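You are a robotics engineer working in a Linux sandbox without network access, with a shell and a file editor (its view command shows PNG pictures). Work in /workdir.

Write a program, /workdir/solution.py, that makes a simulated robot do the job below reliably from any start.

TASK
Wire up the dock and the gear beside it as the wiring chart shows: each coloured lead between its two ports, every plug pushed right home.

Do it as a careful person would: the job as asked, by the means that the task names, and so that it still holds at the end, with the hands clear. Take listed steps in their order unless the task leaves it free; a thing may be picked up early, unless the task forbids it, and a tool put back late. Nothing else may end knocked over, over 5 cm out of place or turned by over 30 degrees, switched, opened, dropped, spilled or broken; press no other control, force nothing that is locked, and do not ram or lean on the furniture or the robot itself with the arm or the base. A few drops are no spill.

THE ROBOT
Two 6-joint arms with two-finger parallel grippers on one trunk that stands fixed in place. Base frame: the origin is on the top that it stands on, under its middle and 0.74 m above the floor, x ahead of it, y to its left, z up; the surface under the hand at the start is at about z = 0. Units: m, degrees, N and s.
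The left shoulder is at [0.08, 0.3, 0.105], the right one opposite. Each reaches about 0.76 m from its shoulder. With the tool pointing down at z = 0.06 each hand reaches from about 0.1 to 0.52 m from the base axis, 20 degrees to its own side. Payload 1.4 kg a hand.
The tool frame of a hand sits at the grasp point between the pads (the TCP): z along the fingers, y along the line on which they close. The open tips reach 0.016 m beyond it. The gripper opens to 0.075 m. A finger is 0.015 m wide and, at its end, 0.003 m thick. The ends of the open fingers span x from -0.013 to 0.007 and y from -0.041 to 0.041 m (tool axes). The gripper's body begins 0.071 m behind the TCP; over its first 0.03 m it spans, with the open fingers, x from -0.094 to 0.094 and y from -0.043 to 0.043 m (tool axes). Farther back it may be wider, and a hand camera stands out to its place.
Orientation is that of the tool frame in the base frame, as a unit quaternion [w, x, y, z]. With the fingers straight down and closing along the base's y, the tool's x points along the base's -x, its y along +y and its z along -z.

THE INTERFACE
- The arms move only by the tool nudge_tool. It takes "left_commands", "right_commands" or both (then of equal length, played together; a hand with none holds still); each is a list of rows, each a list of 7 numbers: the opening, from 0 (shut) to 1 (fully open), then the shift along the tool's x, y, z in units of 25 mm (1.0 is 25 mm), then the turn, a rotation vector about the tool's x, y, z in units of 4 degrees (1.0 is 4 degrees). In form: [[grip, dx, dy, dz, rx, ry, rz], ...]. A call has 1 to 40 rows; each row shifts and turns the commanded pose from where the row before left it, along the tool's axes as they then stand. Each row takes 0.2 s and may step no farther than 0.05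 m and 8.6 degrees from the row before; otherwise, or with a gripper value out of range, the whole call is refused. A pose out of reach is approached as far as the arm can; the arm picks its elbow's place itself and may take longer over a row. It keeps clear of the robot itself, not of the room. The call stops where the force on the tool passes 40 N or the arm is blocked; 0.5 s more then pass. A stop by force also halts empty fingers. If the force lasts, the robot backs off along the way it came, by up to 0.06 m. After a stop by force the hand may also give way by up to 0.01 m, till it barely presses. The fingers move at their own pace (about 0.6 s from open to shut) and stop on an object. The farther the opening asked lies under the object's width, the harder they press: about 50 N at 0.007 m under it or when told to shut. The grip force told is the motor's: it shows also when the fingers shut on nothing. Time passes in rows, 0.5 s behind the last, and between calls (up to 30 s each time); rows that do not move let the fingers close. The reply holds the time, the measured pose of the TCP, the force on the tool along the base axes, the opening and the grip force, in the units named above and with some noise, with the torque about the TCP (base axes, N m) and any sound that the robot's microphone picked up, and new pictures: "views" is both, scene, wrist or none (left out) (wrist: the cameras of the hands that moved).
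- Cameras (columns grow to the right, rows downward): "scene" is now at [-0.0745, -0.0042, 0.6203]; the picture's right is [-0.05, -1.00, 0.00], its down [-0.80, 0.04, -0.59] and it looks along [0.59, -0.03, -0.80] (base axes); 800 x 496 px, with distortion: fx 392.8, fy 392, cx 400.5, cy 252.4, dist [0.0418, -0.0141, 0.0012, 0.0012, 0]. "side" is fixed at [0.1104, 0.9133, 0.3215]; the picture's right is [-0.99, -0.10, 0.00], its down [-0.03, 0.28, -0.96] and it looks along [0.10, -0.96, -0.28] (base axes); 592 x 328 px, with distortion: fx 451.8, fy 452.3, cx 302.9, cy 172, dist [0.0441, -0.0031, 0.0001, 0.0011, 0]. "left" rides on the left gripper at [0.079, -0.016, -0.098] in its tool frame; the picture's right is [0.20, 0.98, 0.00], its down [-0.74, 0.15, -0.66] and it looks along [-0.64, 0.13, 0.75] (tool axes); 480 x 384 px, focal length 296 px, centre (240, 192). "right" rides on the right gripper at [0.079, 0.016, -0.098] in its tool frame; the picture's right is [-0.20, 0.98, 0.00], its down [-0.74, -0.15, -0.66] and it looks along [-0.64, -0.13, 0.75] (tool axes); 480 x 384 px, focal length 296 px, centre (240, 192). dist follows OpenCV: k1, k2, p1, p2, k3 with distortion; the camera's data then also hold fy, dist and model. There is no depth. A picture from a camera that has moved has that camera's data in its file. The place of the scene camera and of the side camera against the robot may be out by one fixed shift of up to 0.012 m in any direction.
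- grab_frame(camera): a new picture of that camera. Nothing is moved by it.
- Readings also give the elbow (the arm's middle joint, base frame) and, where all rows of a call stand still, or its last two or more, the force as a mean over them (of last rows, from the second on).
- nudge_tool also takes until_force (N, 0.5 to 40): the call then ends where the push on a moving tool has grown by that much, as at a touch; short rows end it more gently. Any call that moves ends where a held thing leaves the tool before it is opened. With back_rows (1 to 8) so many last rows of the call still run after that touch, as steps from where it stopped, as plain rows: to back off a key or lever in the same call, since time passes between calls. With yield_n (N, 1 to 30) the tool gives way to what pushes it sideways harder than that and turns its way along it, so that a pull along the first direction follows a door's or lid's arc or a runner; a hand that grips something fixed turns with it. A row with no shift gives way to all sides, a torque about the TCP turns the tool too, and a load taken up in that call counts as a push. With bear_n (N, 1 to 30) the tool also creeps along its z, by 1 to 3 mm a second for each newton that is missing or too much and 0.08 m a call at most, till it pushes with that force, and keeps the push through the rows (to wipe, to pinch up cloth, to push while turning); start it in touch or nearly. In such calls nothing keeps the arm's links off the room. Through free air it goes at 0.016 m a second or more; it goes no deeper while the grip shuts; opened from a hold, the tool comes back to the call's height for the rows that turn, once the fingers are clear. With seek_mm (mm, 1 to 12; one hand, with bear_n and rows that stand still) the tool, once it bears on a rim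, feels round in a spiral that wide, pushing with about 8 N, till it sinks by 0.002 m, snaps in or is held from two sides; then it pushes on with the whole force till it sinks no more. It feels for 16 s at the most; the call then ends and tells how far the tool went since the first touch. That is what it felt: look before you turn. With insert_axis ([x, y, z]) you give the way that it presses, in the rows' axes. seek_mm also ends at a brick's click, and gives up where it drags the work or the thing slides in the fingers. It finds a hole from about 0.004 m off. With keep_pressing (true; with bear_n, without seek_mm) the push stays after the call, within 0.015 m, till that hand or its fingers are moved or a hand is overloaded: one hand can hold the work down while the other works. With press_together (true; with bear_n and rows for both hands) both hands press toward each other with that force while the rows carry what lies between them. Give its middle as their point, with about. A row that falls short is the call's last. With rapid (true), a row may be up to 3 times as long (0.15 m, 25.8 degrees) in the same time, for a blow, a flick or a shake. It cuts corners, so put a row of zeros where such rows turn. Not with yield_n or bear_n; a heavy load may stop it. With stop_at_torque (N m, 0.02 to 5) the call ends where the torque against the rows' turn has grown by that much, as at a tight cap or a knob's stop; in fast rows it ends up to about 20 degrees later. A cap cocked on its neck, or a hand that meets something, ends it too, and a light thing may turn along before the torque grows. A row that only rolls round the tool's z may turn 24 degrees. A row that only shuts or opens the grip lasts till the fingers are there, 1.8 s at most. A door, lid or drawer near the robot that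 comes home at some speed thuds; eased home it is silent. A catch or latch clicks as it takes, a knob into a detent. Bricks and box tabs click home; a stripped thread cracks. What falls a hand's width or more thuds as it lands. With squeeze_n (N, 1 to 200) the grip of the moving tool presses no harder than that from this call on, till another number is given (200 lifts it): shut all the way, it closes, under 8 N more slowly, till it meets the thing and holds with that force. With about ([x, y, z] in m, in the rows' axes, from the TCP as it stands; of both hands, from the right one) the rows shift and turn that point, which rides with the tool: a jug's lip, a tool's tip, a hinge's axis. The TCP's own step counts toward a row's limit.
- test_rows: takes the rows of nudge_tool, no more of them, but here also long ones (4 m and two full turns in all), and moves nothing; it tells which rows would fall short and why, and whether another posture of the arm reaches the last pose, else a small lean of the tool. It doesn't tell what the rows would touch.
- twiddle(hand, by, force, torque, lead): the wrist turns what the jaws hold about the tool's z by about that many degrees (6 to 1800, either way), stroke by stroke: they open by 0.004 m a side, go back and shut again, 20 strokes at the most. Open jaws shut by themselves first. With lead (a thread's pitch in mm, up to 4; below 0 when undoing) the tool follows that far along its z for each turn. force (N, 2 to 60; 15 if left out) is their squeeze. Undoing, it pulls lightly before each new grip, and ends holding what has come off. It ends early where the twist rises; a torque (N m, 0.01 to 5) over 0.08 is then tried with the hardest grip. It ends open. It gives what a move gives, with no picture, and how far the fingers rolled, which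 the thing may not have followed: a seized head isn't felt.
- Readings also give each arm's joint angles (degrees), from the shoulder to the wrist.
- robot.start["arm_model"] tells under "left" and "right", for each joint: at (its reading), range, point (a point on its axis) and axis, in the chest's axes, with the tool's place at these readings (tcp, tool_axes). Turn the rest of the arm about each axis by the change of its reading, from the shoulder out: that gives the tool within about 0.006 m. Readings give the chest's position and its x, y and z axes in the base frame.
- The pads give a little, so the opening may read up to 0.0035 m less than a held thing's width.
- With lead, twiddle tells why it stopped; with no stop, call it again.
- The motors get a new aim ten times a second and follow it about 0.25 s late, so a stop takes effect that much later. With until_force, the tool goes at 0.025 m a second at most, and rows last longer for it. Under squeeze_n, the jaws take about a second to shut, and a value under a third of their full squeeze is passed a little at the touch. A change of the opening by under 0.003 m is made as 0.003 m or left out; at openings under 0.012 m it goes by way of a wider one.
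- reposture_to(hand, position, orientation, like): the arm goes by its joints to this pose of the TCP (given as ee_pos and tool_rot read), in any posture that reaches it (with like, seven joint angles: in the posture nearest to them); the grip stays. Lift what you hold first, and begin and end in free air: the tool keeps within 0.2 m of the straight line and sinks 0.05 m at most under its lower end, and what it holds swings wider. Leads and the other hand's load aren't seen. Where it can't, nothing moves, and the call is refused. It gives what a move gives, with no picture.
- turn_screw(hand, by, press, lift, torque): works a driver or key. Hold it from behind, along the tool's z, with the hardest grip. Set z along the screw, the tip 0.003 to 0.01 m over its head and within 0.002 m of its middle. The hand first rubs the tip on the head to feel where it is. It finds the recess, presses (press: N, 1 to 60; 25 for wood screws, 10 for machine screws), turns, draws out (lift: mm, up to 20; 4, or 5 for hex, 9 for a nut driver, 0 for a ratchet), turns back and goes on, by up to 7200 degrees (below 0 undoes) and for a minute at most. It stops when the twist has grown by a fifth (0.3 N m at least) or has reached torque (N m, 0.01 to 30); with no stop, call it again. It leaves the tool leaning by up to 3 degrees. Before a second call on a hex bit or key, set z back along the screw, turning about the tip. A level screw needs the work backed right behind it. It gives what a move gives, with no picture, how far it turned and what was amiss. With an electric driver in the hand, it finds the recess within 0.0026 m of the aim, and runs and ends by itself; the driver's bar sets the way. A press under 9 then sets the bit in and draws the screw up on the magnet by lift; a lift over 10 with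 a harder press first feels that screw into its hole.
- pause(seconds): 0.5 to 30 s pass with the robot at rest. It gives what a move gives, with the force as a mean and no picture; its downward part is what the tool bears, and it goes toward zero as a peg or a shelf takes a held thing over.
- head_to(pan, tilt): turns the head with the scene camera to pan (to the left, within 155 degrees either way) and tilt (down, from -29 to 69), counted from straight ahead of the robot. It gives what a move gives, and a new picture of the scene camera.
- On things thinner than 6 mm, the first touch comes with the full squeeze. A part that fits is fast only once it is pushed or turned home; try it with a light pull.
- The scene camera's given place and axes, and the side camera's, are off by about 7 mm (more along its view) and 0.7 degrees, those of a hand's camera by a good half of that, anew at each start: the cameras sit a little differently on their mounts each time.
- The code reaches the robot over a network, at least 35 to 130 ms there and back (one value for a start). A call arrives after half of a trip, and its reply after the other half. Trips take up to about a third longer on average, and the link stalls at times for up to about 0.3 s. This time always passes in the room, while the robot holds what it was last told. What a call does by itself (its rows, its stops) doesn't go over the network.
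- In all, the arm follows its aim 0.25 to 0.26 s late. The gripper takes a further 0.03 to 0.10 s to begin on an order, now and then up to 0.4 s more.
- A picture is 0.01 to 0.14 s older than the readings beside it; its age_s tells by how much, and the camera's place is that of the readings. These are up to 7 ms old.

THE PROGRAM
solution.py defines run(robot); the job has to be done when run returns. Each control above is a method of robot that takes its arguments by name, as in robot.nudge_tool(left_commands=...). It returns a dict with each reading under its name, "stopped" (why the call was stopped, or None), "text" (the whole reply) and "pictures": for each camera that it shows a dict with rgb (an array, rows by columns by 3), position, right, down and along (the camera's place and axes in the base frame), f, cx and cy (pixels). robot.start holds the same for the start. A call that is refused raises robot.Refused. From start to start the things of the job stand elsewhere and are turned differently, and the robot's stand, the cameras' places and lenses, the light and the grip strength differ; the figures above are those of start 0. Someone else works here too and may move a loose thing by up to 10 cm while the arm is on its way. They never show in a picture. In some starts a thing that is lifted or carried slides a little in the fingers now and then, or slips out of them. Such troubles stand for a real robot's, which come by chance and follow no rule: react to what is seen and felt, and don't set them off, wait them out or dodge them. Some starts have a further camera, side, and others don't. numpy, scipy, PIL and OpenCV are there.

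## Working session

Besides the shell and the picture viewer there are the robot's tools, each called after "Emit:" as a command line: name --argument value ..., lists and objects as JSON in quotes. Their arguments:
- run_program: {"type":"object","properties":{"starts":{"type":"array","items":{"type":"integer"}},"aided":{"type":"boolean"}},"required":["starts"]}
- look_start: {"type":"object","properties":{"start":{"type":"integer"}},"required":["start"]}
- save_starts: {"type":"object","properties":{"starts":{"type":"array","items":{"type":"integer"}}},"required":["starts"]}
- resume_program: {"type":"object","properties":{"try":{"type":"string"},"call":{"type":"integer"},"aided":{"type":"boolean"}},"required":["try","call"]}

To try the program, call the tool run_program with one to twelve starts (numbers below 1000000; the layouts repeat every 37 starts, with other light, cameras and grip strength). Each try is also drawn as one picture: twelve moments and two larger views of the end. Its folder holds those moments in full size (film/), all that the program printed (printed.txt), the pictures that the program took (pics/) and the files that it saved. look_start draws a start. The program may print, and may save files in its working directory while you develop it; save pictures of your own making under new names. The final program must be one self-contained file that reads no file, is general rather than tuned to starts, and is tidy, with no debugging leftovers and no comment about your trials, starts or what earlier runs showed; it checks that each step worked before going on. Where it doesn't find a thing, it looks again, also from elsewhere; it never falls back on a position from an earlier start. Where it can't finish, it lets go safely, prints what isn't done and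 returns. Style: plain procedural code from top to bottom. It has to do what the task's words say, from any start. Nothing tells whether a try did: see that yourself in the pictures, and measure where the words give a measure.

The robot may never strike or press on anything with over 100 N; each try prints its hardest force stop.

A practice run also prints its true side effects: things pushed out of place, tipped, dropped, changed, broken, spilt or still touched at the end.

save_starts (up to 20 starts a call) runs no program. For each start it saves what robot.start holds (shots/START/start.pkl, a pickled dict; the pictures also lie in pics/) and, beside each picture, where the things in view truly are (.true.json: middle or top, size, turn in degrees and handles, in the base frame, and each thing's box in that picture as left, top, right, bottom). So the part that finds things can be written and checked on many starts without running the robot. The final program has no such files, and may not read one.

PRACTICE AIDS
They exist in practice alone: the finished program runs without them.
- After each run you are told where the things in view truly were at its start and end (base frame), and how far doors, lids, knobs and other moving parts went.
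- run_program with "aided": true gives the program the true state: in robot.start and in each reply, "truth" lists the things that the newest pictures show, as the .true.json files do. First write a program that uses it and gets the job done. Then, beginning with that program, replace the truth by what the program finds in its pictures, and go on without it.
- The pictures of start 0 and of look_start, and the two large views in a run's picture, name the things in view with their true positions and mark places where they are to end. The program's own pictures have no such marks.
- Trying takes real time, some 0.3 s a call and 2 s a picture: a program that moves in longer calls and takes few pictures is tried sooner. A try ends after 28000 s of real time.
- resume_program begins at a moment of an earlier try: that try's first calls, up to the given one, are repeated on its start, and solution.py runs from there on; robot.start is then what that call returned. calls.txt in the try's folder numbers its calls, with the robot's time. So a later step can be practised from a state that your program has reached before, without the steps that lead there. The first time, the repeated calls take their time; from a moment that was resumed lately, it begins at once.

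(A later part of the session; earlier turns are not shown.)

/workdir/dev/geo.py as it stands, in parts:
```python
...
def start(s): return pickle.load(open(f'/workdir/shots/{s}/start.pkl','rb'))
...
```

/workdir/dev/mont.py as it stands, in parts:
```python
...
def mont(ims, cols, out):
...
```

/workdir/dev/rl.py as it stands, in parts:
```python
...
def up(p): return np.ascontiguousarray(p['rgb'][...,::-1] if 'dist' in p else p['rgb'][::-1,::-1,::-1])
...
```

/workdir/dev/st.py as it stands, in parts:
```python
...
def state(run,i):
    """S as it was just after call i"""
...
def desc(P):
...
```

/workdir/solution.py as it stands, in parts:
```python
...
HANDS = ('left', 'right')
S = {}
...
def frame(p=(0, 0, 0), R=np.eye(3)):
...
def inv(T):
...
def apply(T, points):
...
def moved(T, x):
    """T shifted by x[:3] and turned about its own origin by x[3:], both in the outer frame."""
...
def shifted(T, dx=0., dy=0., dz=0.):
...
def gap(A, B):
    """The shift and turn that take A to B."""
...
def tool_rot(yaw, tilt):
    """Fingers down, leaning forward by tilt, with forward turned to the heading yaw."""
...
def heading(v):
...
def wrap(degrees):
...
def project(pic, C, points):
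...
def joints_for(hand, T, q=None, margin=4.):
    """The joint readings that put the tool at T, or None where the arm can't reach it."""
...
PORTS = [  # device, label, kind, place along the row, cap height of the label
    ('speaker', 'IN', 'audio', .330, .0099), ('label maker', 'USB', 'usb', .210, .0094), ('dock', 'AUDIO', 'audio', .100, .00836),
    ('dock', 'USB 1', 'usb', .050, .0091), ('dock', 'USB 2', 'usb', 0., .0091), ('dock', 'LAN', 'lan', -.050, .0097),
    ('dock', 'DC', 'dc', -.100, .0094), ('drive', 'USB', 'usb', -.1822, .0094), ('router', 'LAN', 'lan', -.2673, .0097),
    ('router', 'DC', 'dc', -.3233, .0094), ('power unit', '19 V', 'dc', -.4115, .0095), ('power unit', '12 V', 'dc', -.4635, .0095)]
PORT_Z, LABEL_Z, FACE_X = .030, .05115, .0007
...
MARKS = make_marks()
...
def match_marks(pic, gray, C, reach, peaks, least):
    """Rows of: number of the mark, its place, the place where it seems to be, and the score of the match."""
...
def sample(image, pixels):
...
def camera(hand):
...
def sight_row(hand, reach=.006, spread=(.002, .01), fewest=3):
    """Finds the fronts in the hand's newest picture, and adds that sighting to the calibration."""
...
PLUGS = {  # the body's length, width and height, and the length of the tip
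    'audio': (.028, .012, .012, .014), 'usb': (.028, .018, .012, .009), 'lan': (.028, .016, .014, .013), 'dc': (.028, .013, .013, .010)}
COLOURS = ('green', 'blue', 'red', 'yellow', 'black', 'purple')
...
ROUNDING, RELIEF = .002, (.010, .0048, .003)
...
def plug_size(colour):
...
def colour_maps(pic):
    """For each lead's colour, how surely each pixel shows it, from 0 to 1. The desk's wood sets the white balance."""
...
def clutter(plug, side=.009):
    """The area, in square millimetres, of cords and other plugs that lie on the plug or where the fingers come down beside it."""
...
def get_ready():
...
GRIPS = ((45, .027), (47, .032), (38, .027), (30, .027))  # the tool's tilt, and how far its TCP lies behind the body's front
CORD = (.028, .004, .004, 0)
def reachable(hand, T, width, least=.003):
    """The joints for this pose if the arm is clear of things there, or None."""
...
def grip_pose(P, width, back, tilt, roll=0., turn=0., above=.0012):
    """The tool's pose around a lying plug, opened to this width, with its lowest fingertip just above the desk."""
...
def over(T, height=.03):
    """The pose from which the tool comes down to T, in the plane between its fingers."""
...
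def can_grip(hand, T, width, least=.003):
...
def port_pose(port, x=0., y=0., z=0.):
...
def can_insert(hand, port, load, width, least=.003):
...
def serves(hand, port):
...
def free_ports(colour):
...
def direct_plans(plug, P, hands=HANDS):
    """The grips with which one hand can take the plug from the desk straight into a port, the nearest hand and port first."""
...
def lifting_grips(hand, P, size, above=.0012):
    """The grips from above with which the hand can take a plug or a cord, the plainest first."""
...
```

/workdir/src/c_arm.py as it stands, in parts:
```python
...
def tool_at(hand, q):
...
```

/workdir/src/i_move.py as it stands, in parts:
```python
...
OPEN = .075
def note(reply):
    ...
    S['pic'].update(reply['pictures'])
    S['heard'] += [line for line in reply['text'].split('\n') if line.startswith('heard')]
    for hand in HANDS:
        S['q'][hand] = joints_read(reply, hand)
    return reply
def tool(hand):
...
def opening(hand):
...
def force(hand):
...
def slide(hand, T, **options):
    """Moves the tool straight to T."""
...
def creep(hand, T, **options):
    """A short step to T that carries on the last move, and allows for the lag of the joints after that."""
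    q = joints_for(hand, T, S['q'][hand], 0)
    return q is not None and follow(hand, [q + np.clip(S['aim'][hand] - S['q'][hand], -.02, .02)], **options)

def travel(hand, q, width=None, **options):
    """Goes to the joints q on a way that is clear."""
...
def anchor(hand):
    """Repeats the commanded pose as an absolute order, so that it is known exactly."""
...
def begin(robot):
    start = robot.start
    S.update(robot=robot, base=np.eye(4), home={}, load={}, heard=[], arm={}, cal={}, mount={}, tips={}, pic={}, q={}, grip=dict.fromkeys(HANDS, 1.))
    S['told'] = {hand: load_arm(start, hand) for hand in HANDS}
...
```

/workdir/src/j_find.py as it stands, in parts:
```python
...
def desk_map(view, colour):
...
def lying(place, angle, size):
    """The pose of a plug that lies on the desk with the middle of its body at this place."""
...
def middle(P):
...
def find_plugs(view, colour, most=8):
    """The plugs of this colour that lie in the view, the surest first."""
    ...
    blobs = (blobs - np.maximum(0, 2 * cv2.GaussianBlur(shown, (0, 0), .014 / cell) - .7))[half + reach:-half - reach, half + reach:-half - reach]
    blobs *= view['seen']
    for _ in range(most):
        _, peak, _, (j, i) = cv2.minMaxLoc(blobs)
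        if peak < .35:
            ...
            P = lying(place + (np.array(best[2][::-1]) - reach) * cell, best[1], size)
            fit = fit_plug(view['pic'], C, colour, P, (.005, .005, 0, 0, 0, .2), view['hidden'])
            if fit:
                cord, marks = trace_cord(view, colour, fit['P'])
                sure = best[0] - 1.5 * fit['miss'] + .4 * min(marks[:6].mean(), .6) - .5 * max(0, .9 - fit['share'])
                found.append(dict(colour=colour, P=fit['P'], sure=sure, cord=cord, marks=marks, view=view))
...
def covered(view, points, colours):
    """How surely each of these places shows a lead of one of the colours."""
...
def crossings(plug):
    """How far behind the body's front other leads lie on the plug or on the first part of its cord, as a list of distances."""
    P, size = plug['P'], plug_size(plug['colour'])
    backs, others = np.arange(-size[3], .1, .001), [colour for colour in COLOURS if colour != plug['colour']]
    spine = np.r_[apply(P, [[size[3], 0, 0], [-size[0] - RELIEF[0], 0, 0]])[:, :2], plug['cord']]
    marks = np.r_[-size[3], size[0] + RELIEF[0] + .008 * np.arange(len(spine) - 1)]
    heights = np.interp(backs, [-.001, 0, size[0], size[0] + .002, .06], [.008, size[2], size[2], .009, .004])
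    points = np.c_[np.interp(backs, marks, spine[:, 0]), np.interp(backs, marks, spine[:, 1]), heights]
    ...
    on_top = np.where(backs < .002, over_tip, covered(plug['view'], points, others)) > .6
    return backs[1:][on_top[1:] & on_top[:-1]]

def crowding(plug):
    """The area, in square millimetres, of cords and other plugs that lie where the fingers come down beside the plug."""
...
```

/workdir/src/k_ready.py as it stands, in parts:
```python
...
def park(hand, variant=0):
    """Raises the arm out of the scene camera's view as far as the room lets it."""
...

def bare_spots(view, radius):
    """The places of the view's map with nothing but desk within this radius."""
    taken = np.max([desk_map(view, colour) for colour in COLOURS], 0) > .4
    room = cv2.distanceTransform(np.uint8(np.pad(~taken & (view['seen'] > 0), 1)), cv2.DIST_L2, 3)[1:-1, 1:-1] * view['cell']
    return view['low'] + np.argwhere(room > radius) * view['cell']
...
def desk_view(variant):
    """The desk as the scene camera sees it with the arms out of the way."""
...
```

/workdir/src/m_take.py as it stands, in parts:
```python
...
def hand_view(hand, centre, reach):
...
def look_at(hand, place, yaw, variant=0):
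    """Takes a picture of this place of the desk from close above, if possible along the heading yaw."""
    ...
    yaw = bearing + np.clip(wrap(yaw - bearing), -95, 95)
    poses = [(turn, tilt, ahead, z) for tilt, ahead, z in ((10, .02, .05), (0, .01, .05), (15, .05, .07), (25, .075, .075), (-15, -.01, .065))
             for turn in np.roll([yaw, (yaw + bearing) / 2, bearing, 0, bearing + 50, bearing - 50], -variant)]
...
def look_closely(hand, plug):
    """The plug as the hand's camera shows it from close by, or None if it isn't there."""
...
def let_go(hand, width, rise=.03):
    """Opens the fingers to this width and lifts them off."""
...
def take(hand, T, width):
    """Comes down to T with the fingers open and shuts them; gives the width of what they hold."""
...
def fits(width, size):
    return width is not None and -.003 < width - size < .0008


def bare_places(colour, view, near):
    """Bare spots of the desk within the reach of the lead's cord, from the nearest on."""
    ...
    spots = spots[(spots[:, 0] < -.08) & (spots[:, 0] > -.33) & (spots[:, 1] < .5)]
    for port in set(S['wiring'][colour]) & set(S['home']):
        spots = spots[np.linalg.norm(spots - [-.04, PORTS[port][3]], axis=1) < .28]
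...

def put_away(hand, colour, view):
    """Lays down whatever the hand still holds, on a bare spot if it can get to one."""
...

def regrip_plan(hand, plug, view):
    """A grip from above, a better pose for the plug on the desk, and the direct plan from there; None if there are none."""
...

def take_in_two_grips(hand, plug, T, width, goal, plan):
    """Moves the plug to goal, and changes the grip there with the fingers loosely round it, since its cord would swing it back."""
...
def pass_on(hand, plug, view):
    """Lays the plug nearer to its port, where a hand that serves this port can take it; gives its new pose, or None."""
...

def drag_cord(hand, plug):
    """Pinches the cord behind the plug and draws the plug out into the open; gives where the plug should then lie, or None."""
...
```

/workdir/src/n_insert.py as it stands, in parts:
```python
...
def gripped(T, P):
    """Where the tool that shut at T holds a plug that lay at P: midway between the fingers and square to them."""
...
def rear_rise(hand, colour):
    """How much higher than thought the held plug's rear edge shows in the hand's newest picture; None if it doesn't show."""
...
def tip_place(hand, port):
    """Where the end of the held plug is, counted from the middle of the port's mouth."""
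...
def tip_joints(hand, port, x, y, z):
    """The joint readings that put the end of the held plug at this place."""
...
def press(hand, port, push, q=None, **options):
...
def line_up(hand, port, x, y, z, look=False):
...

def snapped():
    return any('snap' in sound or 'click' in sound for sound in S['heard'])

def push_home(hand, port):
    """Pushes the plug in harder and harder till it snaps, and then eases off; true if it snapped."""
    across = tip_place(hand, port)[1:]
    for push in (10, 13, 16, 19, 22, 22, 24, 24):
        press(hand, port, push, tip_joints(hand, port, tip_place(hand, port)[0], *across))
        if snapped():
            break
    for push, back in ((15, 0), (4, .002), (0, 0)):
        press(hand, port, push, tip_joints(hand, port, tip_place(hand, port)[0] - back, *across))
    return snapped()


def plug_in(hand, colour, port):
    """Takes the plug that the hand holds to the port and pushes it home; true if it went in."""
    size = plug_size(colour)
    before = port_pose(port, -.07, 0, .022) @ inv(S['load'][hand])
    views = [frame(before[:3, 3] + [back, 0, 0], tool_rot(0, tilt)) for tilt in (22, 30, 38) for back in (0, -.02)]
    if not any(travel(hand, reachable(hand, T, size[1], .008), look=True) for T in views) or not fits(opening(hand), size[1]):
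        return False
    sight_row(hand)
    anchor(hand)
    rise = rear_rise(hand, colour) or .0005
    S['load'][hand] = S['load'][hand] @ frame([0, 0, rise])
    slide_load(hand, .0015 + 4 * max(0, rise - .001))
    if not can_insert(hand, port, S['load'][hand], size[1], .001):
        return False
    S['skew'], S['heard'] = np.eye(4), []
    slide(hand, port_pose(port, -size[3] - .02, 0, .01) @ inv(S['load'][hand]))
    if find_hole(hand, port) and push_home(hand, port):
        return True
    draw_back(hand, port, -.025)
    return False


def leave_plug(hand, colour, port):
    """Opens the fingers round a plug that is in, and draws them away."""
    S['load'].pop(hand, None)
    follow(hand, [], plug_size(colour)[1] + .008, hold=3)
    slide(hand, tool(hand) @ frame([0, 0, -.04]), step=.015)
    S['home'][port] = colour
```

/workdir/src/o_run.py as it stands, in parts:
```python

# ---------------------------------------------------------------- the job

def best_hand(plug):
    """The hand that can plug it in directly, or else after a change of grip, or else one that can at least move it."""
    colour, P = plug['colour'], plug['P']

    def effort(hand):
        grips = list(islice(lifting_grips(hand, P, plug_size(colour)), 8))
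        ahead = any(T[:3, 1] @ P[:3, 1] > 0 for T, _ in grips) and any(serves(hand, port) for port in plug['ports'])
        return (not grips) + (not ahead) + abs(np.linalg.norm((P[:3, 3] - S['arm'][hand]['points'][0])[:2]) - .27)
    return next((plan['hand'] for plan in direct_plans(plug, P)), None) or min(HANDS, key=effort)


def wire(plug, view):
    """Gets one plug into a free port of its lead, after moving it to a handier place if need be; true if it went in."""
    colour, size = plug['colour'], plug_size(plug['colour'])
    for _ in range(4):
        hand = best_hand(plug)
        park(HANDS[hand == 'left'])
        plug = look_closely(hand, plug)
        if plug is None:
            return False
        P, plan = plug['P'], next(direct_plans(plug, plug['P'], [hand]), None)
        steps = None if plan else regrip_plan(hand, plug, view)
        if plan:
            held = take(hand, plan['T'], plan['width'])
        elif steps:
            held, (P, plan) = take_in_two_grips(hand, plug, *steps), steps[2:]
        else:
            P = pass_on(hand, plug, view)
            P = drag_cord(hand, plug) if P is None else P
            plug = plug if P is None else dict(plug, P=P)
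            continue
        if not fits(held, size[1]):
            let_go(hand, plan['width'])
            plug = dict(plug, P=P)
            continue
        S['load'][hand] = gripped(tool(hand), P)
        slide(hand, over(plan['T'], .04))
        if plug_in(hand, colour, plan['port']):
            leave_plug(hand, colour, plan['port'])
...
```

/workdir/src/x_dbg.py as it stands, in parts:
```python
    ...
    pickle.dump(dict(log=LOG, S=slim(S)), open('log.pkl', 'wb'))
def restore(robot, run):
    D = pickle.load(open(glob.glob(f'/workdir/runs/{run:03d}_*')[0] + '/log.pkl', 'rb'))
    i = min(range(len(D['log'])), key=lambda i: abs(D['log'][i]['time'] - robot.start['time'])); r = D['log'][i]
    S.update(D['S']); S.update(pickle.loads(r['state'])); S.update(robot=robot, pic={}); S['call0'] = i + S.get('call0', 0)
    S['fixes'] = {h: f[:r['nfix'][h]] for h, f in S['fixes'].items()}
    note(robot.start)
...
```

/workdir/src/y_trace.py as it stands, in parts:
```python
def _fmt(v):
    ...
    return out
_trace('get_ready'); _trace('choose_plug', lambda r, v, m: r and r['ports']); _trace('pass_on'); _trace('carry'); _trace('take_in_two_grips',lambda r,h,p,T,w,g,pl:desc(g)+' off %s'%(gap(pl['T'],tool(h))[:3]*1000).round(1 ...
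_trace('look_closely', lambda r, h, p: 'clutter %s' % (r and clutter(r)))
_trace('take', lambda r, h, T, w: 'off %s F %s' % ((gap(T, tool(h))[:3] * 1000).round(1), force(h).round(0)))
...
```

View /workdir/v/a.png

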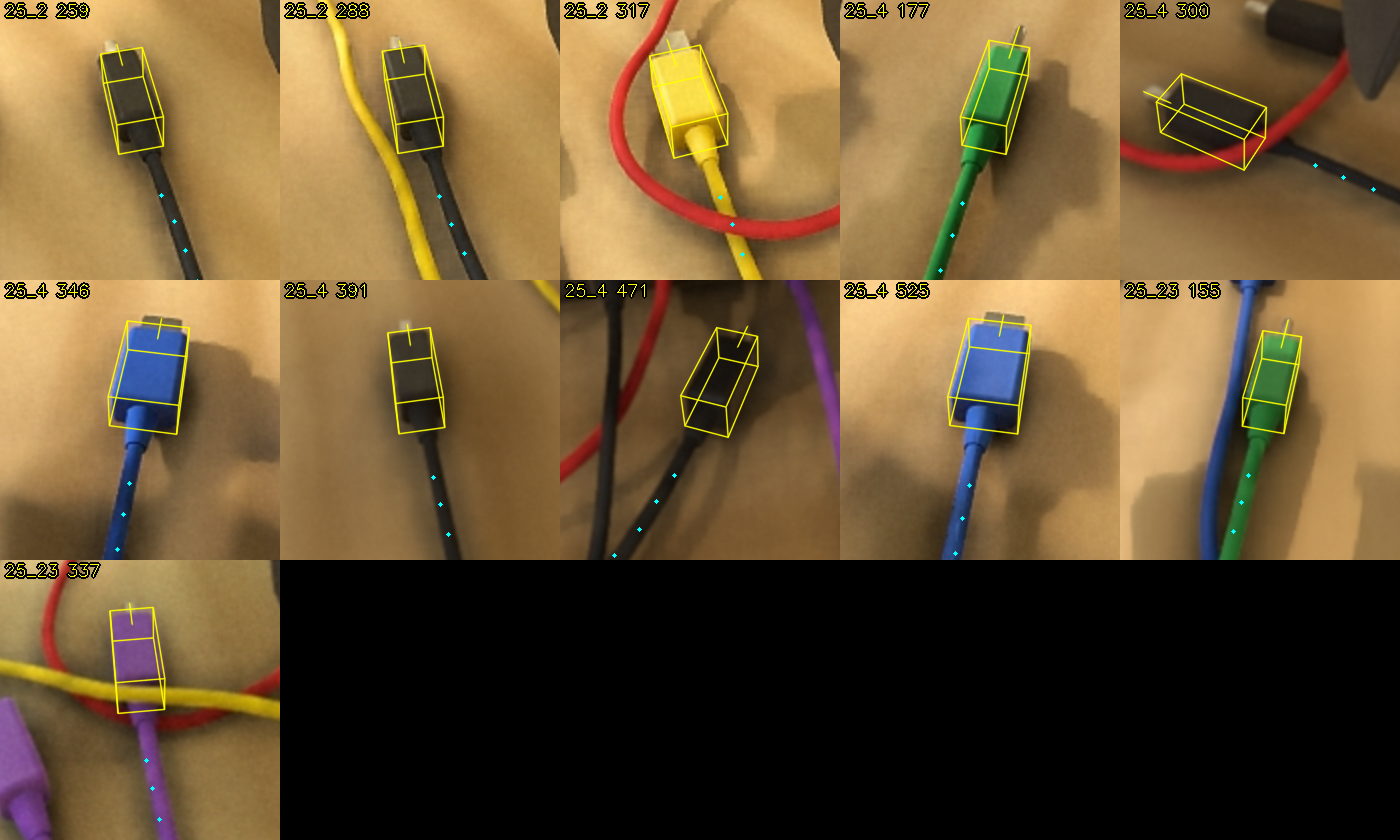

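```bash
cd /workdir; cp -r src old/src_025; python3 - <<'E'
def sub(f,a,b,cnt=1):
    s=open('src/'+f).read(); assert a in s,(f,a); open('src/'+f,'w').write(s.replace(a,b,cnt))
def cut(f,a,b,new):
    s=open('src/'+f).read(); i=s.index(a); j=s.index(b,i) if b else len(s); open('src/'+f,'w').write(s[:i]+new+s[j:])
sub('i_move.py',"""    S['heard'] += [line for line in reply['text'].split('\\n') if line.startswith('heard')]
""","""    heard = ' '.join(line for line in reply['text'].split('\\n') if line.startswith('heard'))
    S['snaps'] += heard.count('snap') + heard.count('click')
    S['pops'] += heard.count('pop')
""")
sub('i_move.py',"heard=[], ","snaps=0, pops=0, ")
sub('j_find.py',"""    blobs *= view['seen']
""","""    blobs *= view['seen']
    hidden = view['hidden'] | (cv2.blur(np.max([colour_maps(view['pic'])[c] for c in COLOURS if c not in (colour, 'black')], 0), (3, 3)) > .5)
""")
sub('j_find.py',"(.005, .005, 0, 0, 0, .2), view['hidden'])","(.005, .005, 0, 0, 0, .2), hidden)")
sub('j_find.py',"- .5 * max(0, .9 - fit['share'])","- .5 * max(0, .8 - fit['share'])")
sub('k_ready.py','''def bare_spots(view, radius):
    """The places of the view's map with nothing but desk within this radius."""
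    taken = np.max([desk_map(view, colour) for colour in COLOURS], 0) > .4
''','''def bare_spots(view, radius, own=None):
    """The places of the view's map with nothing but desk, or the lead of the colour own, within this radius."""
    taken = np.max([desk_map(view, colour) for colour in COLOURS if colour != own], 0) > .4
    if own:
        taken &= cv2.dilate(desk_map(view, own), np.ones((3, 3))) < .5
        taken |= cv2.GaussianBlur(desk_map(view, own), (0, 0), .005 / view['cell']) > .6
''')
sub('m_take.py',"(25, .075, .075), (-15, -.01, .065))","(25, .075, .075), (-15, -.01, .065), (40, .11, .085))")
sub('m_take.py',"return width is not None and -.003 < width - size < .0008","return width is not None and -.0023 < width - size < .0006")
cut('m_take.py','def bare_places','def put_away','''def bare_places(colour, view, near, beside_own=False):
    """Bare spots of the desk within the reach of the lead's cord, from the nearest on."""
    spots = bare_spots(view, .022, colour if beside_own else None)
    spots = spots[(spots[:, 0] < -.08) & (spots[:, 0] > -.33) & (spots[:, 1] < .5)]
    for port in set(S['wiring'][colour]) & set(S['home']):
        spots = spots[np.linalg.norm(spots - [-.04, PORTS[port][3]], axis=1) < .28]
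    while len(spots):
        spot = spots[np.argmin(np.linalg.norm(spots - near[:2], axis=1))]
        spots = spots[np.linalg.norm(spots - spot, axis=1) > .03]
        yield spot


''')
cut('m_take.py','def regrip_plan','def take_in_two','''def regrip_plan(hand, plug, view, crossed, crowded):
    """A grip from above, a better pose for the plug on the desk, and the direct plan from there; None if there are none."""
    colour, P, size = plug['colour'], plug['P'], plug_size(plug['colour'])
    grips = [(T, width) for T, width in islice(lifting_grips(hand, P, size, .005 if crowded else .0012), 8) if T[:3, 1] @ P[:3, 1] > 0]
    if grips and any(serves(hand, port) for port in plug['ports']):
        spots = list(islice(bare_places(colour, view, apply(P, [.06, 0, 0]) if crossed else middle(P), True), 25))
        for spot in [middle(P)] * int(P[0, 3] < -.06 and not crossed and not crowded) + spots:
            for angle in sorted(range(-90, 91, 18), key=lambda angle: abs(wrap(angle - heading(P[:, 0])))):
                goal = lying(spot, angle, size)
                for plan in direct_plans(plug, goal, [hand]):
                    for T, width in grips:
                        if can_grip(hand, goal @ inv(P) @ T, width):
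                            return T, width, goal, plan
    return None


''')
cut('m_take.py','def drag_cord',None,'''def pinches(hand, plug, behind):
    """Grips on a free stretch of the cord, if possible this far behind the body's front, with their distance from the plug's middle."""
    cord, marks, colour = plug['cord'], plug['marks'], plug['colour']
    zone = np.array([(x, y, 0) for x in np.arange(-.021, -.006, .002) for y in np.arange(-.01, .0101, .002)])
    for n in sorted(range(1, len(cord) - 1), key=lambda n: n + 20 * (.046 + .008 * n < behind) - 12 * min(marks[n], .5)):
        piece = lying(cord[n], heading(cord[n - 1] - cord[n + 1]), CORD)
        others = covered(plug['view'], apply(piece, zone), [other for other in COLOURS if other != colour])
        alike = covered(plug['view'], apply(piece, zone), [colour]) * (abs(zone[:, 1]) > .005)
        if marks[n - 1:n + 1].min() > .2 and np.maximum(others, alike).mean() < .08:
            for T, width in islice(lifting_grips(hand, piece, CORD, -.001), 3):
                yield T, width, cord[n], .032 + .008 * n


def drag_cord(hand, plug, view, crossed_at):
    """Pinches the cord behind the plug and draws the plug out into the open; gives where the plug should then lie, or None."""
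    colour, P = plug['colour'], plug['P']
    spots = [spot for spot in islice(bare_places(colour, view, apply(P, [-.08 - crossed_at, 0, 0]), True), 40)
             if np.linalg.norm(spot - middle(P)[:2]) > .045]
    for T, width, pinch, trail in islice(pinches(hand, plug, crossed_at + .014), 9):
        for spot in spots:
            way = (spot - middle(P)[:2]) / np.linalg.norm(spot - middle(P)[:2])
            there = shifted(T, *(spot + way * trail - pinch))
            if can_grip(hand, there, width) and reachable(hand, over(moved(T, gap(T, there) / 2), .01), width, .001) is not None:
                held = take(hand, T, width)
                done = held is not None and held > .0012 and slide(hand, over(T, .01)) and slide(hand, over(there, .01), step=.015)
                let_go(hand, .02)
                return lying(spot, heading(-way), plug_size(colour)) if done else P
    return None
''')
cut('n_insert.py','def snapped',None,'''def push_home(hand, port):
    """Pushes the plug in harder and harder till it snaps, and then eases off; true if it snapped."""
    across, snaps = tip_place(hand, port)[1:], S['snaps']
    for push in (10, 13, 16, 19, 21, 22, 23):
        press(hand, port, push, tip_joints(hand, port, tip_place(hand, port)[0], *across))
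        if S['snaps'] > snaps:
            break
    for push, back in ((15, 0), (4, .002), (0, 0)):
        press(hand, port, push, tip_joints(hand, port, tip_place(hand, port)[0] - back, *across))
    return S['snaps'] > snaps


def push_anew(hand, port, depth):
    """Takes a fresh, square grip on a plug whose end stands this deep in the port, and pushes it home; true if it snapped."""
    follow(hand, [], PLUGS[PORTS[port][2]][1] + .01, hold=3)
    line_up(hand, port, depth - .003, 0, 0)
    advance(hand, port, [depth - .002, depth - .001], 0, 0)
    advance(hand, port, [depth], 0, 0)
    follow(hand, [], 0, hold=4)
    return fits(opening(hand), PLUGS[PORTS[port][2]][1]) and push_home(hand, port)


def plug_in(hand, colour, port):
    """Takes the plug that the hand holds to the port and pushes it home; true if it went in."""
    size = plug_size(colour)
    before = port_pose(port, -.07, 0, .022) @ inv(S['load'][hand])
    views = [frame(before[:3, 3] + [back, 0, 0], tool_rot(0, tilt)) for tilt in (22, 30, 38) for back in (0, -.02)]
    if not any(travel(hand, reachable(hand, T, size[1], .008), look=True) for T in views) or not fits(opening(hand), size[1]):
        return False
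    sight_row(hand)
    anchor(hand)
    rise = rear_rise(hand, colour) or .0005
    S['load'][hand] = S['load'][hand] @ frame([0, 0, rise])
    slide_load(hand, .0015 + 4 * max(0, rise - .001))
    if not can_insert(hand, port, S['load'][hand], size[1], .001):
        return False
    S['skew'] = np.eye(4)
    slide(hand, port_pose(port, -size[3] - .02, 0, .01) @ inv(S['load'][hand]))
    if find_hole(hand, port):
        if push_home(hand, port):
            return True
        for _ in range(2):
            depth = tip_place(hand, port)[0]
            if depth > .004 and push_anew(hand, port, min(depth, size[3] - .001)):
                return True
    draw_back(hand, port, -.025)
    return False


def leave_plug(hand, port):
    """Opens the fingers round a plug that is in, and draws them away."""
    S['load'].pop(hand, None)
    follow(hand, [], PLUGS[PORTS[port][2]][1] + .008, hold=3)
    slide(hand, tool(hand) @ frame([0, 0, -.04]), step=.015)
    S['home'].add(port)


# ---------------------------------------------------------------- checking the ports

def colour_of(port):
    return next(colour for colour in COLOURS if port in S['wiring'][colour])


def hand_for(port):
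    return min(HANDS, key=lambda hand: abs(S['arm'][hand]['points'][0, 1] - PORTS[port][3]))


def shows_plug(pic, C, port):
    """True if the picture shows a plug of the right colour in this port."""
    gray = cv2.cvtColor(pic['rgb'], cv2.COLOR_RGB2GRAY).astype(np.float32)
    empty = any(MARKS[int(found[0])][2] == port and found[3] == PORT_Z for found in match_marks(pic, gray, C, .002, 1, .75))
    body = apply(port_pose(port), [(x, y, .002) for x in np.arange(-.034, -.008, .002) for y in (-.002, 0, .002)])
    return not empty and sample(colour_maps(pic)[colour_of(port)], project(pic, C, body)).mean() > .55


def look_at_port(port):
    """Whether a plug stands in this port, as a hand's camera sees it; None if the hand can't get there."""
    hand = hand_for(port)
    park(HANDS[hand == 'left'])
    for x, z, tilt in ((-.09, .06, 22), (-.11, .07, 22), (-.09, .06, 35), (-.14, .08, 25)):
        if travel(hand, reachable(hand, frame([x, PORTS[port][3], z], tool_rot(0, tilt)), OPEN, .008), OPEN, look=True):
            fix = sight_row(hand)
            S['skew'] = fix['C'] @ inv(camera(hand)) if fix else np.eye(4)
            return shows_plug(S['pic'][hand], S['skew'] @ camera(hand), port)
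    return None


def press_again(port):
    """Grips the plug that stands in the port just looked at and pushes it; true if it snapped. The hand keeps its hold."""
    hand, size = hand_for(port), PLUGS[PORTS[port][2]]
    P, width = lying((0, 0), 0, size), size[1] + .01
    S['home'].discard(port)
    for tilt, back in GRIPS:
        load = inv(grip_pose(P, width, back, tilt)) @ P
        T = port_pose(port, -.005) @ inv(load)
        if can_insert(hand, port, load, width, .002) and travel(hand, joints_for(hand, T @ frame([0, 0, -.035])), width):
            anchor(hand)
            slide(hand, T, step=.012)
            S['load'][hand] = load
            return push_anew(hand, port, size[3] - .002)
    return False


def check_ports(ports, view):
    """Looks at these ports, takes note of plugs that have come out, and pushes home those that are only part way in."""
    for port in ports:
        there, hand = look_at_port(port), hand_for(port)
        if port in S['home'] and there is False:
            S['home'].remove(port)
            S['pops'] -= 1
        elif port not in S['home'] and there:
            if press_again(port):
                leave_plug(hand, port)
            elif hand in S['load']:
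                draw_back(hand, port, -.025)
                put_away(hand, colour_of(port), view)
    for port in sorted(S['home']):
        if S['pops'] > 0 and look_at_port(port):
            S['pops'] -= press_again(port)
            leave_plug(hand_for(port), port)
    S['pops'] = 0
''')
sub('i_move.py',"home={}, ","home=set(), ")
sub('m_take.py',"set(S['wiring'][colour]) & set(S['home'])","S['home'].intersection(S['wiring'][colour])")
open('src/o_run.py','w').write('''

# ---------------------------------------------------------------- the job
# S['misses'] lists what has failed so far: the lead's colour, the place, and the hand.

def best_hand(plug):
    """The hand that can plug it in directly, or else after a change of grip, or else one that can at least move it."""
    colour, P = plug['colour'], plug['P']

    def effort(hand):
        grips = list(islice(lifting_grips(hand, P, plug_size(colour)), 8))
        ahead = any(T[:3, 1] @ P[:3, 1] > 0 for T, _ in grips) and any(serves(hand, port) for port in plug['ports'])
        steps = 0 if any(direct_plans(plug, P, [hand])) else .15 if ahead else .4 if grips else .8
        reach = np.linalg.norm((P[:3, 3] - S['arm'][hand]['points'][0])[:2])
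        across = min(abs(PORTS[port][3] - S['arm'][hand]['points'][0, 1]) for port in plug['ports'])
        failed = sum(miss[0] == colour and miss[2] == hand for miss in S['misses'])
        return steps + .3 * abs(reach - .27) + 3 * max(0, reach - .48) + .4 * across + .1 * failed
    return min(HANDS, key=effort)


def pick_up(plug, view):
    """Gets the plug into a hand, ready for its port, after moving it to a handier place if need be; gives that plan, or None."""
    size, drags, fumbled = plug_size(plug['colour']), 0, False
    for _ in range(6):
        hand = S['last hand'] = best_hand(plug)
        park(HANDS[hand == 'left'])
        plug = look_closely(hand, plug)
        if plug is None:
            return None
        crossed_at, crowd = max([back for back in crossings(plug) if back < .05], default=None), crowding(plug)
        crossed, crowded = crossed_at is not None, crowd > 25
        P = drag_cord(hand, plug, view, max(crossed_at or 0, 0)) if drags < 2 and (crossed or crowd > 130 or fumbled) else None
        if P is not None:
            plug, drags, fumbled = dict(plug, P=P), drags + 1, False
            continue
        P, plan = plug['P'], next(direct_plans(plug, plug['P'], [hand]), None)
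        steps = regrip_plan(hand, plug, view, crossed, crowded) if crossed or crowded or not plan else None
        if steps:
            held, (P, plan) = take_in_two_grips(hand, plug, *steps), steps[2:]
        elif plan:
            held = take(hand, plan['T'], plan['width'])
        else:
            P = pass_on(hand, plug, view)
            P = drag_cord(hand, plug, view, 0) if P is None else P
            if P is None:
                return None
            plug = dict(plug, P=P)
            continue
        if fits(held, size[1]):
            S['load'][hand] = gripped(tool(hand), P)
            slide(hand, over(plan['T'], .04))
            return plan
        let_go(hand, plan['width'])
        plug, fumbled = dict(plug, P=P if held else plug['P']), bool(held) and held > .008
    return None


def wire(plug, view):
    """Gets one plug into a free port of its lead; true if it went in."""
    plan = pick_up(plug, view)
    if plan is None:
        return False
    hand, port = plan['hand'], plan['port']
    if plug_in(hand, plug['colour'], port):
        leave_plug(hand, port)
        return True
    lost = opening(hand) < .008
    put_away(hand, plug['colour'], view)
    if lost:
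        check_ports([port], view)
    return port in S['home']


def ports_for(plug, plugs):
    """The ports that this plug may go to: of two plugs side by side the left one takes the left port, or the cord would loop."""
    ports, P = free_ports(plug['colour']), plug['P']
    mates = [inv(P) @ other['P'] for other in plugs if other['colour'] == plug['colour'] and other is not plug and other['sure'] > .5]
    mates = [M for M in mates if M[0, 0] > .3 and np.linalg.norm(M[:2, 3]) < .16]
    return [ports[int(mates[0][1, 3] > 0)]] if mates and len(ports) == 2 else ports


def missed(colour, place):
    return sum(miss[0] == colour and np.linalg.norm(miss[1] - place) < .025 for miss in S['misses'])


def choose_plug(view):
    """The plug to do next: of a lead that is begun, or else of one that will not come to lie on other plugs, from the right."""
    plugs = [plug for colour in COLOURS if free_ports(colour) for plug in find_plugs(view, colour)[:len(free_ports(colour)) + 1]]
    plugs = [plug for plug in plugs if plug['sure'] > .45]
    for plug in plugs:
        plug['ports'] = ports_for(plug, plugs)

    def rank(plug):
        colour, at = plug['colour'], middle(plug['P'])
        left, right = (PORTS[port][3] for port in S['wiring'][colour])
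        buried = sum(right - .02 < other['P'][1, 3] < left + .02 and other['P'][0, 3] > -.25 for other in plugs if other['colour'] != colour)
        failed = .06 * sum(miss[0] == colour for miss in S['misses']) + .3 * missed(colour, at)
        return (failed + .1 * buried + .25 * (left + right) - .3 * (len(free_ports(colour)) == 1)
                - .1 * at[0] + .02 * len(plug['ports']) + max(0, .6 - plug['sure']) * 2)
    return min([plug for plug in plugs if missed(plug['colour'], middle(plug['P'])) < 3], key=rank, default=None)


def search_desk(colour, view):
    """Looks over the desk with the hands' cameras for a plug that the scene camera can't make out, the likeliest places first."""
    shown = desk_map(view, colour) * view['seen']
    chance = cv2.GaussianBlur(shown, (0, 0), .006 / view['cell']) + .12 * (1 - view['seen'])
    places = view['low'] + np.moveaxis(np.indices(chance.shape), 0, 2) * view['cell']
    chance[(places[..., 0] > -.04) | (places[..., 0] < -.34) | (abs(places[..., 1]) > .56)] = -1
    while chance.max() >= 0:
        place = places[np.unravel_index(chance.argmax(), chance.shape)]
        chance[np.linalg.norm(places - place, axis=2) < .1] = -1
        hand = min(HANDS, key=lambda hand: abs(np.linalg.norm(place - S['arm'][hand]['points'][0, :2]) - .3))
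        park(HANDS[hand == 'left'])
        close = look_at(hand, np.r_[place, 0], 0, len(S['misses']))
        for plug in find_plugs(close, colour) if close else ():
            if plug['sure'] > .5 and missed(colour, middle(plug['P'])) < 4:
                return dict(plug, ports=free_ports(colour))
    return None


def wire_all(rounds=45):
    S['misses'], variant, checked = [], 0, False
    for _ in range(rounds):
        view = desk_view(variant)
        if S['pops'] or len(S['home']) == len(PORTS):
            check_ports(sorted(S['home']), view)
            if len(S['home']) == len(PORTS):
                return
            view = desk_view(variant)
        plug = choose_plug(view)
        if plug is None and variant:
            colours = [colour for colour in COLOURS if free_ports(colour)]
            plug = search_desk(colours[variant % len(colours)], view)
            if plug is None:
                check_ports(range(len(PORTS)), view)
        if plug and wire(plug, view):
            variant = 0
        else:
            variant += 1
            S['misses'] += [(plug['colour'], middle(plug['P']), S['last hand'])] if plug else []
''')
sub('o_run.py',"S['misses'], variant, checked = [], 0, False","S['misses'], variant = [], 0")
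sub('y_trace.py',"lambda r, v, m: r and r['ports']","lambda r, v: r and r['ports']")
sub('y_trace.py',"'clutter %s' % (r and clutter(r))","r and 'clutter %s%s' % (crowding(r), ''.join('x%d' % (c * 1000) for c in crossings(r)[::3]))")
sub('y_trace.py',"_trace('plug_in')","_trace('plug_in'); _trace('push_anew'); _trace('look_at_port'); _trace('press_again'); _trace('search_desk')")
sub('x_dbg.py',"""def restore(robot, run):
    D = pickle.load(open(glob.glob(f'/workdir/runs/{run:03d}_*')[0] + '/log.pkl', 'rb'))
    i = min(range(len(D['log'])), key=lambda i: abs(D['log'][i]['time'] - robot.start['time'])); r = D['log'][i]
""","""def restore(robot, *runs):
    Ds = [pickle.load(open(f + '/log.pkl', 'rb')) for run in runs for f in glob.glob(f'/workdir/runs/{run:03d}_*')]
    D, i = min(((D, i) for D in Ds for i in range(len(D['log']))), key=lambda c: abs(c[0]['log'][c[1]]['time'] - robot.start['time']) + sum(np.abs(np.subtract(c[0]['log'][c[1]][h + '_joint angles'], robot.start[h + '_joint angles'])).sum() for h in HANDS)); r = D['log'][i]
    S.update(snaps=0, pops=0, misses=[])
""")
sub('x_dbg.py',"    S['fixes'] = {h: f[:r","    S['home'] = set(S['home'])\n    S['fixes'] = {h: f[:r")
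E
cat > src/t3.py <<'E'
def run(robot):
    restore(robot, 25)
    try:
        view = desk_view(0)
        colour = 'black' if len(S['home']) == 6 and 11 in S['home'] else 'purple'
        plugs = find_plugs(view, colour)[:2]
        for p in plugs: p['ports'] = ports_for(p, plugs); say(_fmt(p), p['ports'])
        plug = min(plugs, key=lambda p: np.linalg.norm(p['P'][:2, 3] - ([-.222, -.147] if colour == 'black' else [-.18, -.2])))
        wire(plug, view)
        check_ports(range(12), view)
        desk_view(0)
    finally: done()
E
./mk t3.py; python3 -c "import ast;ast.parse(open('solution.py').read())"; ./lg 25_4 290 300; ./lg 25_23 329 338
```

```text
292 push True [4 -2.2 1.9] [5.9 -2.5 1.9] [11.7 -2.9 3] [13 -3.5 2.2] [10 -1.9 1.3] [8.3 -1 0.5]
292 plug_in right red 4 -> True
297 choose_plug -> black [-222 -147.3 6.5] yaw 116.1 sure 0.62 [6, 10]
300 look_closely right -> black [-226.4 -143.1 6.5] yaw 126.4 sure 0.56 clutter 191
331 push True [8.4 -2 2.1] [10.9 -2.3 2.5] [12.8 -2.8 2.9] [17.4 -2.8 4] [17.3 -3 2.9] [14.3 -1.7 0.9] [12.4 -0.2 0.8]
331 plug_in right yellow 5 -> True
336 choose_plug -> purple [-187.1 -199.8 6.5] yaw 95.1 sure 0.69 [11]
337 look_closely right -> purple [-180.3 -200.8 6.5] yaw 87.5 sure 0.85 clutter 192
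```

Emit:
resume_program --try "runs/025_start4" --call 297

```text
start 4: the program ran to its end; ended at 503 s after 56 calls; force stops 0; side effects: none; picture: runs/026_start4/film.png
truly, at the start (base frame, m): green lead middle [0.405, 0.282, 0.003]; green plug middle [0.333, 0.413, 0.006], turned 19.0 degrees; green plug middle [0.385, 0.422, 0.006], turned 19.0 degrees; blue lead middle [0.243, 0.172, 0.003]; blue plug middle [0.236, 0.318, 0.006], turned -7.0 degrees; blue plug middle [0.286, 0.304, 0.006], turned -7.0 degrees; red lead middle [0.4, -0.177, 0.003]; red plug middle [0.326, -0.055, 0.006], turned 24.0 degrees; red plug middle [0.377, -0.041, 0.006], turned 24.0 degrees; yellow lead middle [0.387, -0.051, 0.003]; yellow plug middle [0.305, 0.073, 0.007], turned 23.0 degrees; yellow plug middle [0.356, 0.086, 0.007], turned 23.0 degrees; black lead middle [0.28, -0.288, 0.003]; black plug middle [0.255, -0.143, 0.007], turned 0.0 degrees; black plug middle [0.307, -0.151, 0.007], turned 0.0 degrees; purple lead middle [0.423, -0.363, 0.003]
truly, at the end (base frame, m): green lead middle [0.368, 0.177, 0.011]; green plug middle [0.458, 0.345, 0.03], turned -90.0 degrees; green plug middle [0.458, 0.115, 0.03], turned -90.0 degrees; blue lead middle [0.243, 0.172, 0.003]; blue plug middle [0.236, 0.318, 0.006], turned -7.0 degrees; blue plug middle [0.286, 0.304, 0.006], turned -7.0 degrees; red lead middle [0.323, -0.088, 0.015]; red plug middle [0.455, 0.015, 0.03], turned -90.0 degrees; red plug middle [0.455, -0.167, 0.03], turned -90.0 degrees; yellow lead middle [0.386, -0.057, 0.003]; yellow plug middle [0.304, 0.073, 0.007], turned 23.0 degrees; yellow plug middle [0.33, 0.061, 0.007], turned 36.0 degrees; black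 lead middle [0.328, -0.329, 0.009]; black plug middle [0.456, -0.396, 0.03], turned -90.0 degrees; black plug middle [0.307, -0.151, 0.007], turned 0.0 degrees; purple lead middle [0.32, -0.38, 0.013]
```

Emit:
resume_program --try "runs/025_start23" --call 336

```text
start 23: the program ran to its end; ended at 551 s after 53 calls; force stops 1, the hardest at 40 N; side effects: none; picture: runs/027_start23/film.png
truly, at the start (base frame, m): green lead middle [0.336, 0.243, 0.003]; green plug middle [0.341, 0.392, 0.006], turned -12.0 degrees; green plug middle [0.39, 0.374, 0.006], turned -12.0 degrees; blue lead middle [0.272, 0.312, 0.003]; blue plug middle [0.245, 0.456, 0.006], turned 1.0 degrees; blue plug middle [0.297, 0.449, 0.006], turned 1.0 degrees; red lead middle [0.382, -0.161, 0.003]; red plug middle [0.351, -0.018, 0.006], turned 2.0 degrees; red plug middle [0.403, -0.024, 0.006], turned 2.0 degrees; yellow lead middle [0.208, -0.02, 0.003]; yellow plug middle [0.26, 0.119, 0.007], turned -31.0 degrees; yellow plug middle [0.301, 0.086, 0.007], turned -31.0 degrees; black lead middle [0.246, -0.404, 0.004]; black plug middle [0.247, -0.257, 0.007], turned -10.0 degrees; black plug middle [0.295, -0.274, 0.007], turned -11.0 degrees; purple lead middle [0.317, -0.33, 0.003]
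truly, at the end (base frame, m): green lead middle [0.328, 0.264, 0.023]; green plug middle [0.458, 0.395, 0.03], turned -35.0 degrees; green plug middle [0.458, 0.165, 0.03], turned -90.0 degrees; blue lead middle [0.275, 0.312, 0.003]; blue plug middle [0.245, 0.456, 0.006], turned 1.0 degrees; blue plug middle [0.297, 0.449, 0.006], turned 7.0 degrees; red lead middle [0.323, -0.037, 0.011]; red plug middle [0.455, 0.065, 0.03], turned -90.0 degrees; red plug middle [0.455, -0.117, 0.03], turned -90.0 degrees; yellow lead middle [0.385, -0.2, 0.022]; yellow plug middle [0.457, 0.015, 0.03], turned -89.0 degrees; yellow plug middle [0.425, -0.45, 0.012], turned -179.0 degrees; black lead middle [0.19, -0.392, 0.004]; black plug middle [0.245, -0.257, 0.007], turned -26.0 degrees; black plug middle [0.254, -0.274, 0.007], turned -19.0 degrees; purple lead middle [0.278, -0.369, 0.007]
```

```bash
cd /workdir; ./lg 26_4 | grep -v "feel\|push True\|rear_rise"; ./lg 27_23 | grep -v "feel\|push True\|rear_rise"
```

```text
298 black [-163.4 -200.3 6.5] yaw 90.7 sure 0.49 [6, 10]
298 black [-216.2 -186.8 6.5] yaw 91.5 sure 0.44 [6, 10]
300 look_closely right -> black [-216.7 -144.4 6.5] yaw 89.2 sure 0.66 clutter 99x29x32
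304 take right 0.0150 -> 0.0019 off [0.4 0.3 0.4] F [-2 -2 4]
308 drag_cord right 0.0340 -> [-218.7 -244 6.5] yaw 88.8
309 look_closely right -> black [-222.5 -232.4 6.5] yaw 86.4 sure 0.94 clutter 0
313 take right 0.0240 -> 0.0118 off [-0.4 0.1 -0.5] F [-1 -0 2]
326 peck 0.0 0.3 [-5.8 1.7 -2.2] [-2.1 0.5 -0.3] [1.2 -0.3 0.7] [3.6 0.4 2.5] [-6 0 2]
332 plug_in right black 10 -> True
337 look_at_port 0 -> True
338 look_at_port 1 -> False
339 look_at_port 2 -> True
340 look_at_port 3 -> False
341 look_at_port 4 -> True
344 look_at_port 5 -> False
345 look_at_port 6 -> False
346 look_at_port 7 -> True
347 look_at_port 8 -> False
348 look_at_port 9 -> True
349 look_at_port 10 -> True
350 look_at_port 11 -> True
337 purple [-225.9 -229.3 6.5] yaw 107.2 sure 0.97 [9]
337 purple [-187.1 -199.9 6.5] yaw 94.8 sure 0.68 [11]
338 look_closely right -> purple [-180.7 -201.1 6.5] yaw 88.2 sure 0.90 clutter 121
342 take right 0.0240 -> 0.0120 off [-0.1 -0.7 -0.8] F [-2 -1 0]
345 carry right 0.0240 -> True
349 >> stopped in row 1 (right hand): the force on the tool passed its limit at 40 N (the readings are from after the stop); the commanded pose is now the measured one
349 take_in_two_grips right 0.0240 -> 0.0118 [-158.8 -186 6.5] yaw 90.0 off [-0.7 -3.6 0.3]
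351 >> heard: pop
361 peck 0.0 0.3 [-6.8 1.8 -0.9] [-3 0.7 -0.8] [1.4 0.1 -0.7] [3.1 1.1 1] [-10 0 -4]
368 plug_in right purple 11 -> True
373 look_at_port 0 -> True
374 look_at_port 1 -> False
375 look_at_port 2 -> True
376 look_at_port 3 -> False
377 look_at_port 4 -> True
378 look_at_port 5 -> True
381 look_at_port 6 -> False
382 look_at_port 7 -> True
383 look_at_port 8 -> False
384 look_at_port 9 -> False
385 look_at_port 10 -> False
386 look_at_port 11 -> True
```

```bash
cd /workdir; cat > dev/cl2.py <<'E'
exec(open('/workdir/dev/st.py').read())
state('27_23',338); at=np.array([-.18,-.2,0]); v=hand_view('right',at,.12); p=min(find_plugs(v,'purple'),key=lambda p:np.linalg.norm(p['P'][:3,3]-at))
m=colour_maps(v['pic']); x,y=np.int32(np.array([479,383])-project(v['pic'],v['C'],apply(p['P'],[-.03,0,0]))[0])
ims=[cv2.resize(i[y-70:y+70,x-70:x+70],None,fx=3,fy=3,interpolation=cv2.INTER_NEAREST) for i in [up(v['pic'])]+[np.uint8(m[c][::-1,::-1]*255) for c in ('yellow','purple')]]
print(up(v['pic'])[y-10:y+4,x,::-1].tolist())
mont(ims,3,'/workdir/v/a.png')
E
rm -f v/a.png; python3 dev/cl2.py; sed -n '/^34[5-9] /p' runs/027_start23/calls.txt | cut -c1-250; python3 - <<'E'
exec(open('/workdir/dev/st.py').read())
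for i in range(344,351):
    state('27_23',i); print(i,desc(tool('right')),force('right').round(0),opening('right'), (gap(tool('right'),tool_at('right',S['aim']['right']))*1000).round(1))
E
```

```text
[[73, 40, 68], [70, 40, 57], [97, 69, 59], [158, 126, 73], [191, 161, 62], [192, 163, 31], [188, 156, 15], [177, 147, 12], [164, 134, 10], [155, 123, 26], [144, 111, 57], [112, 76, 70], [83, 49, 78], [81, 45, 93]]
345 487.3 s nudge_tool
346 488.3 s nudge_tool
347 490.4 s nudge_tool
348 491.4 s nudge_tool
349 492.2 s nudge_tool
344 [-157.2 -199.6   47.1] yaw -90.5 pitch -5.3 roll -0.4 [-3. -2. -1.] 0.012 [-1.5 -1.1 -0.6 -5.3  7.5  9.9]
345 [-159.4 -201.6   23.3] yaw -90.5 pitch -4.8 roll 0.2 [0. 0. 2.] 0.0119 [ 0.6  0.9 -1.7  3.4 -3.7  9.2]
346 [-159.3 -200.9   22.5] yaw -90.4 pitch -4.8 roll 0.2 [-3. -2. -0.] 0.016 [ 0.5  0.2 -0.9  3.4 -3.6  6.4]
347 [-162.1 -223.3   17.4] yaw -93.0 pitch -42.3 roll 1.6 [-3. -8. 15.] 0.0157 [  3.4  10.3   0.4  47.3 -28.   26.2]
348 [-163.6 -222.2   15.3] yaw -92.3 pitch -42.3 roll 1.4 [ -1. -16.  23.] 0.0157 [  2.7  14.9  -0.3  66.8 -28.3  39.8]
349 [-159.5 -216.6   17.5] yaw -90.6 pitch -44.0 roll 0.1 [-3.  0.  0.] 0.0118 [-1.4  9.3 -2.5 37.3 -5.3 30.9]
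350 [-156.4 -218.    53.8] yaw -90.7 pitch -43.6 roll 0.1 [ 0.  1. -3.] 0.0118 [-2.4  5.   3.5 25.  -2.1 10.6]
```

View /workdir/v/a.png

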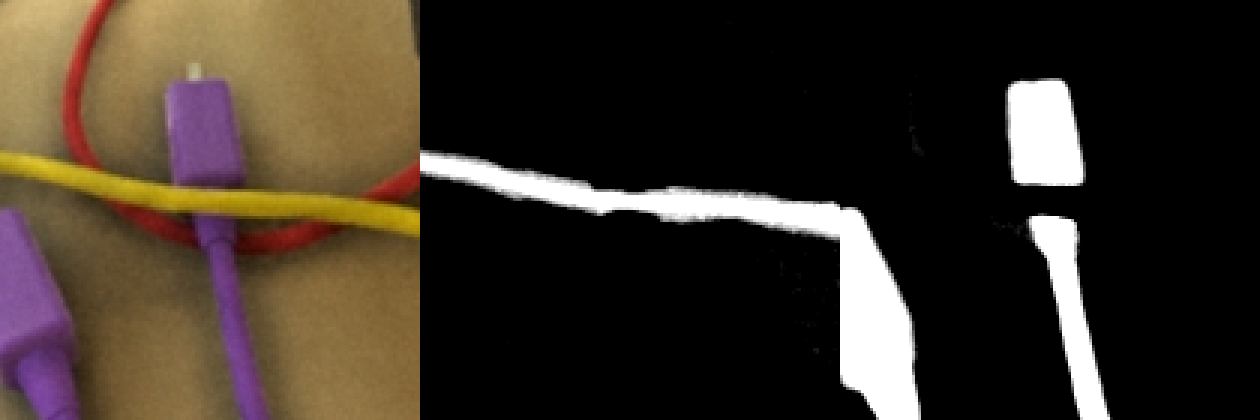

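```bash
cd /workdir; cat > dev/ed.py <<'E'
def sub(f,a,b,cnt=1):
    s=open('/workdir/src/'+f).read(); assert a in s,(f,a); open('/workdir/src/'+f,'w').write(s.replace(a,b,cnt))
def cut(f,a,b,new):
    s=open('/workdir/src/'+f).read(); i=s.index(a); j=s.index(b,i) if b else len(s); open('/workdir/src/'+f,'w').write(s[:i]+new+s[j:])
E
python3 - <<'E'
exec(open('/workdir/dev/ed.py').read())
sub('j_find.py',"np.arange(-size[3], .1, .001)","np.arange(-size[3], .1, .0005)")
sub('j_find.py',"[-.001, 0, size[0], size[0] + .002, .06], [.008, size[2], size[2], .009, .004]","[-size[3], 0, size[0], size[0] + RELIEF[0], .06], [.009, size[2], size[2], .008, .004]")
sub('j_find.py',"return backs[1:][on_top[1:] & on_top[:-1]]","return backs[1:-1][on_top[2:] & on_top[1:-1] & on_top[:-2]]")
sub('y_trace.py',"crossings(r)[::3]","crossings(r)[::8]")
sub('i_move.py',"""    q = joints_for(hand, T, S['q'][hand], 0)
    return q is not None and follow""","""    q = joints_for(hand, T, S['q'][hand], 0)
    return q is not None and np.linalg.norm(force(hand)) < 14 and follow""")
open('/workdir/src/p_main.py','w').write('''

def run(robot):
    begin(robot)
    trouble = get_ready()
    if trouble:
        print('Nothing is wired:', trouble)
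    else:
        wire_all()
        for port, (device, label, *_) in enumerate(PORTS):
            if port not in S['home']:
                print(f'Not done: the {colour_of(port)} lead is not in the {label} port of the {device}')
    for hand in HANDS:
        park(hand)
''')
E
cat > src/t2.py <<'E'
_run, _wire_all = run, wire_all
def wire_all(): _wire_all(24)
def run(robot):
    try: _run(robot)
    finally: done()
E
cat > mkfinal <<'E'
#!/bin/bash
cd /workdir/src; cat [a-w]_*.py > ../solution.py
E
chmod +x mkfinal; ./mk t2.py; python3 dev/cl.py 25_2 25_4 25_23 | cut -c1-100
```

```text
Traceback (most recent call last):
  File "/workdir/dev/cl.py", line 9, in <module>
    state(run,i); v=hand_view(h,at,.12); F=find_plugs(v,c)
    ~~~~~^^^^^^^
  File "<string>", line 13, in state
  File "<string>", line 624, in note
KeyError: 'snaps'
```

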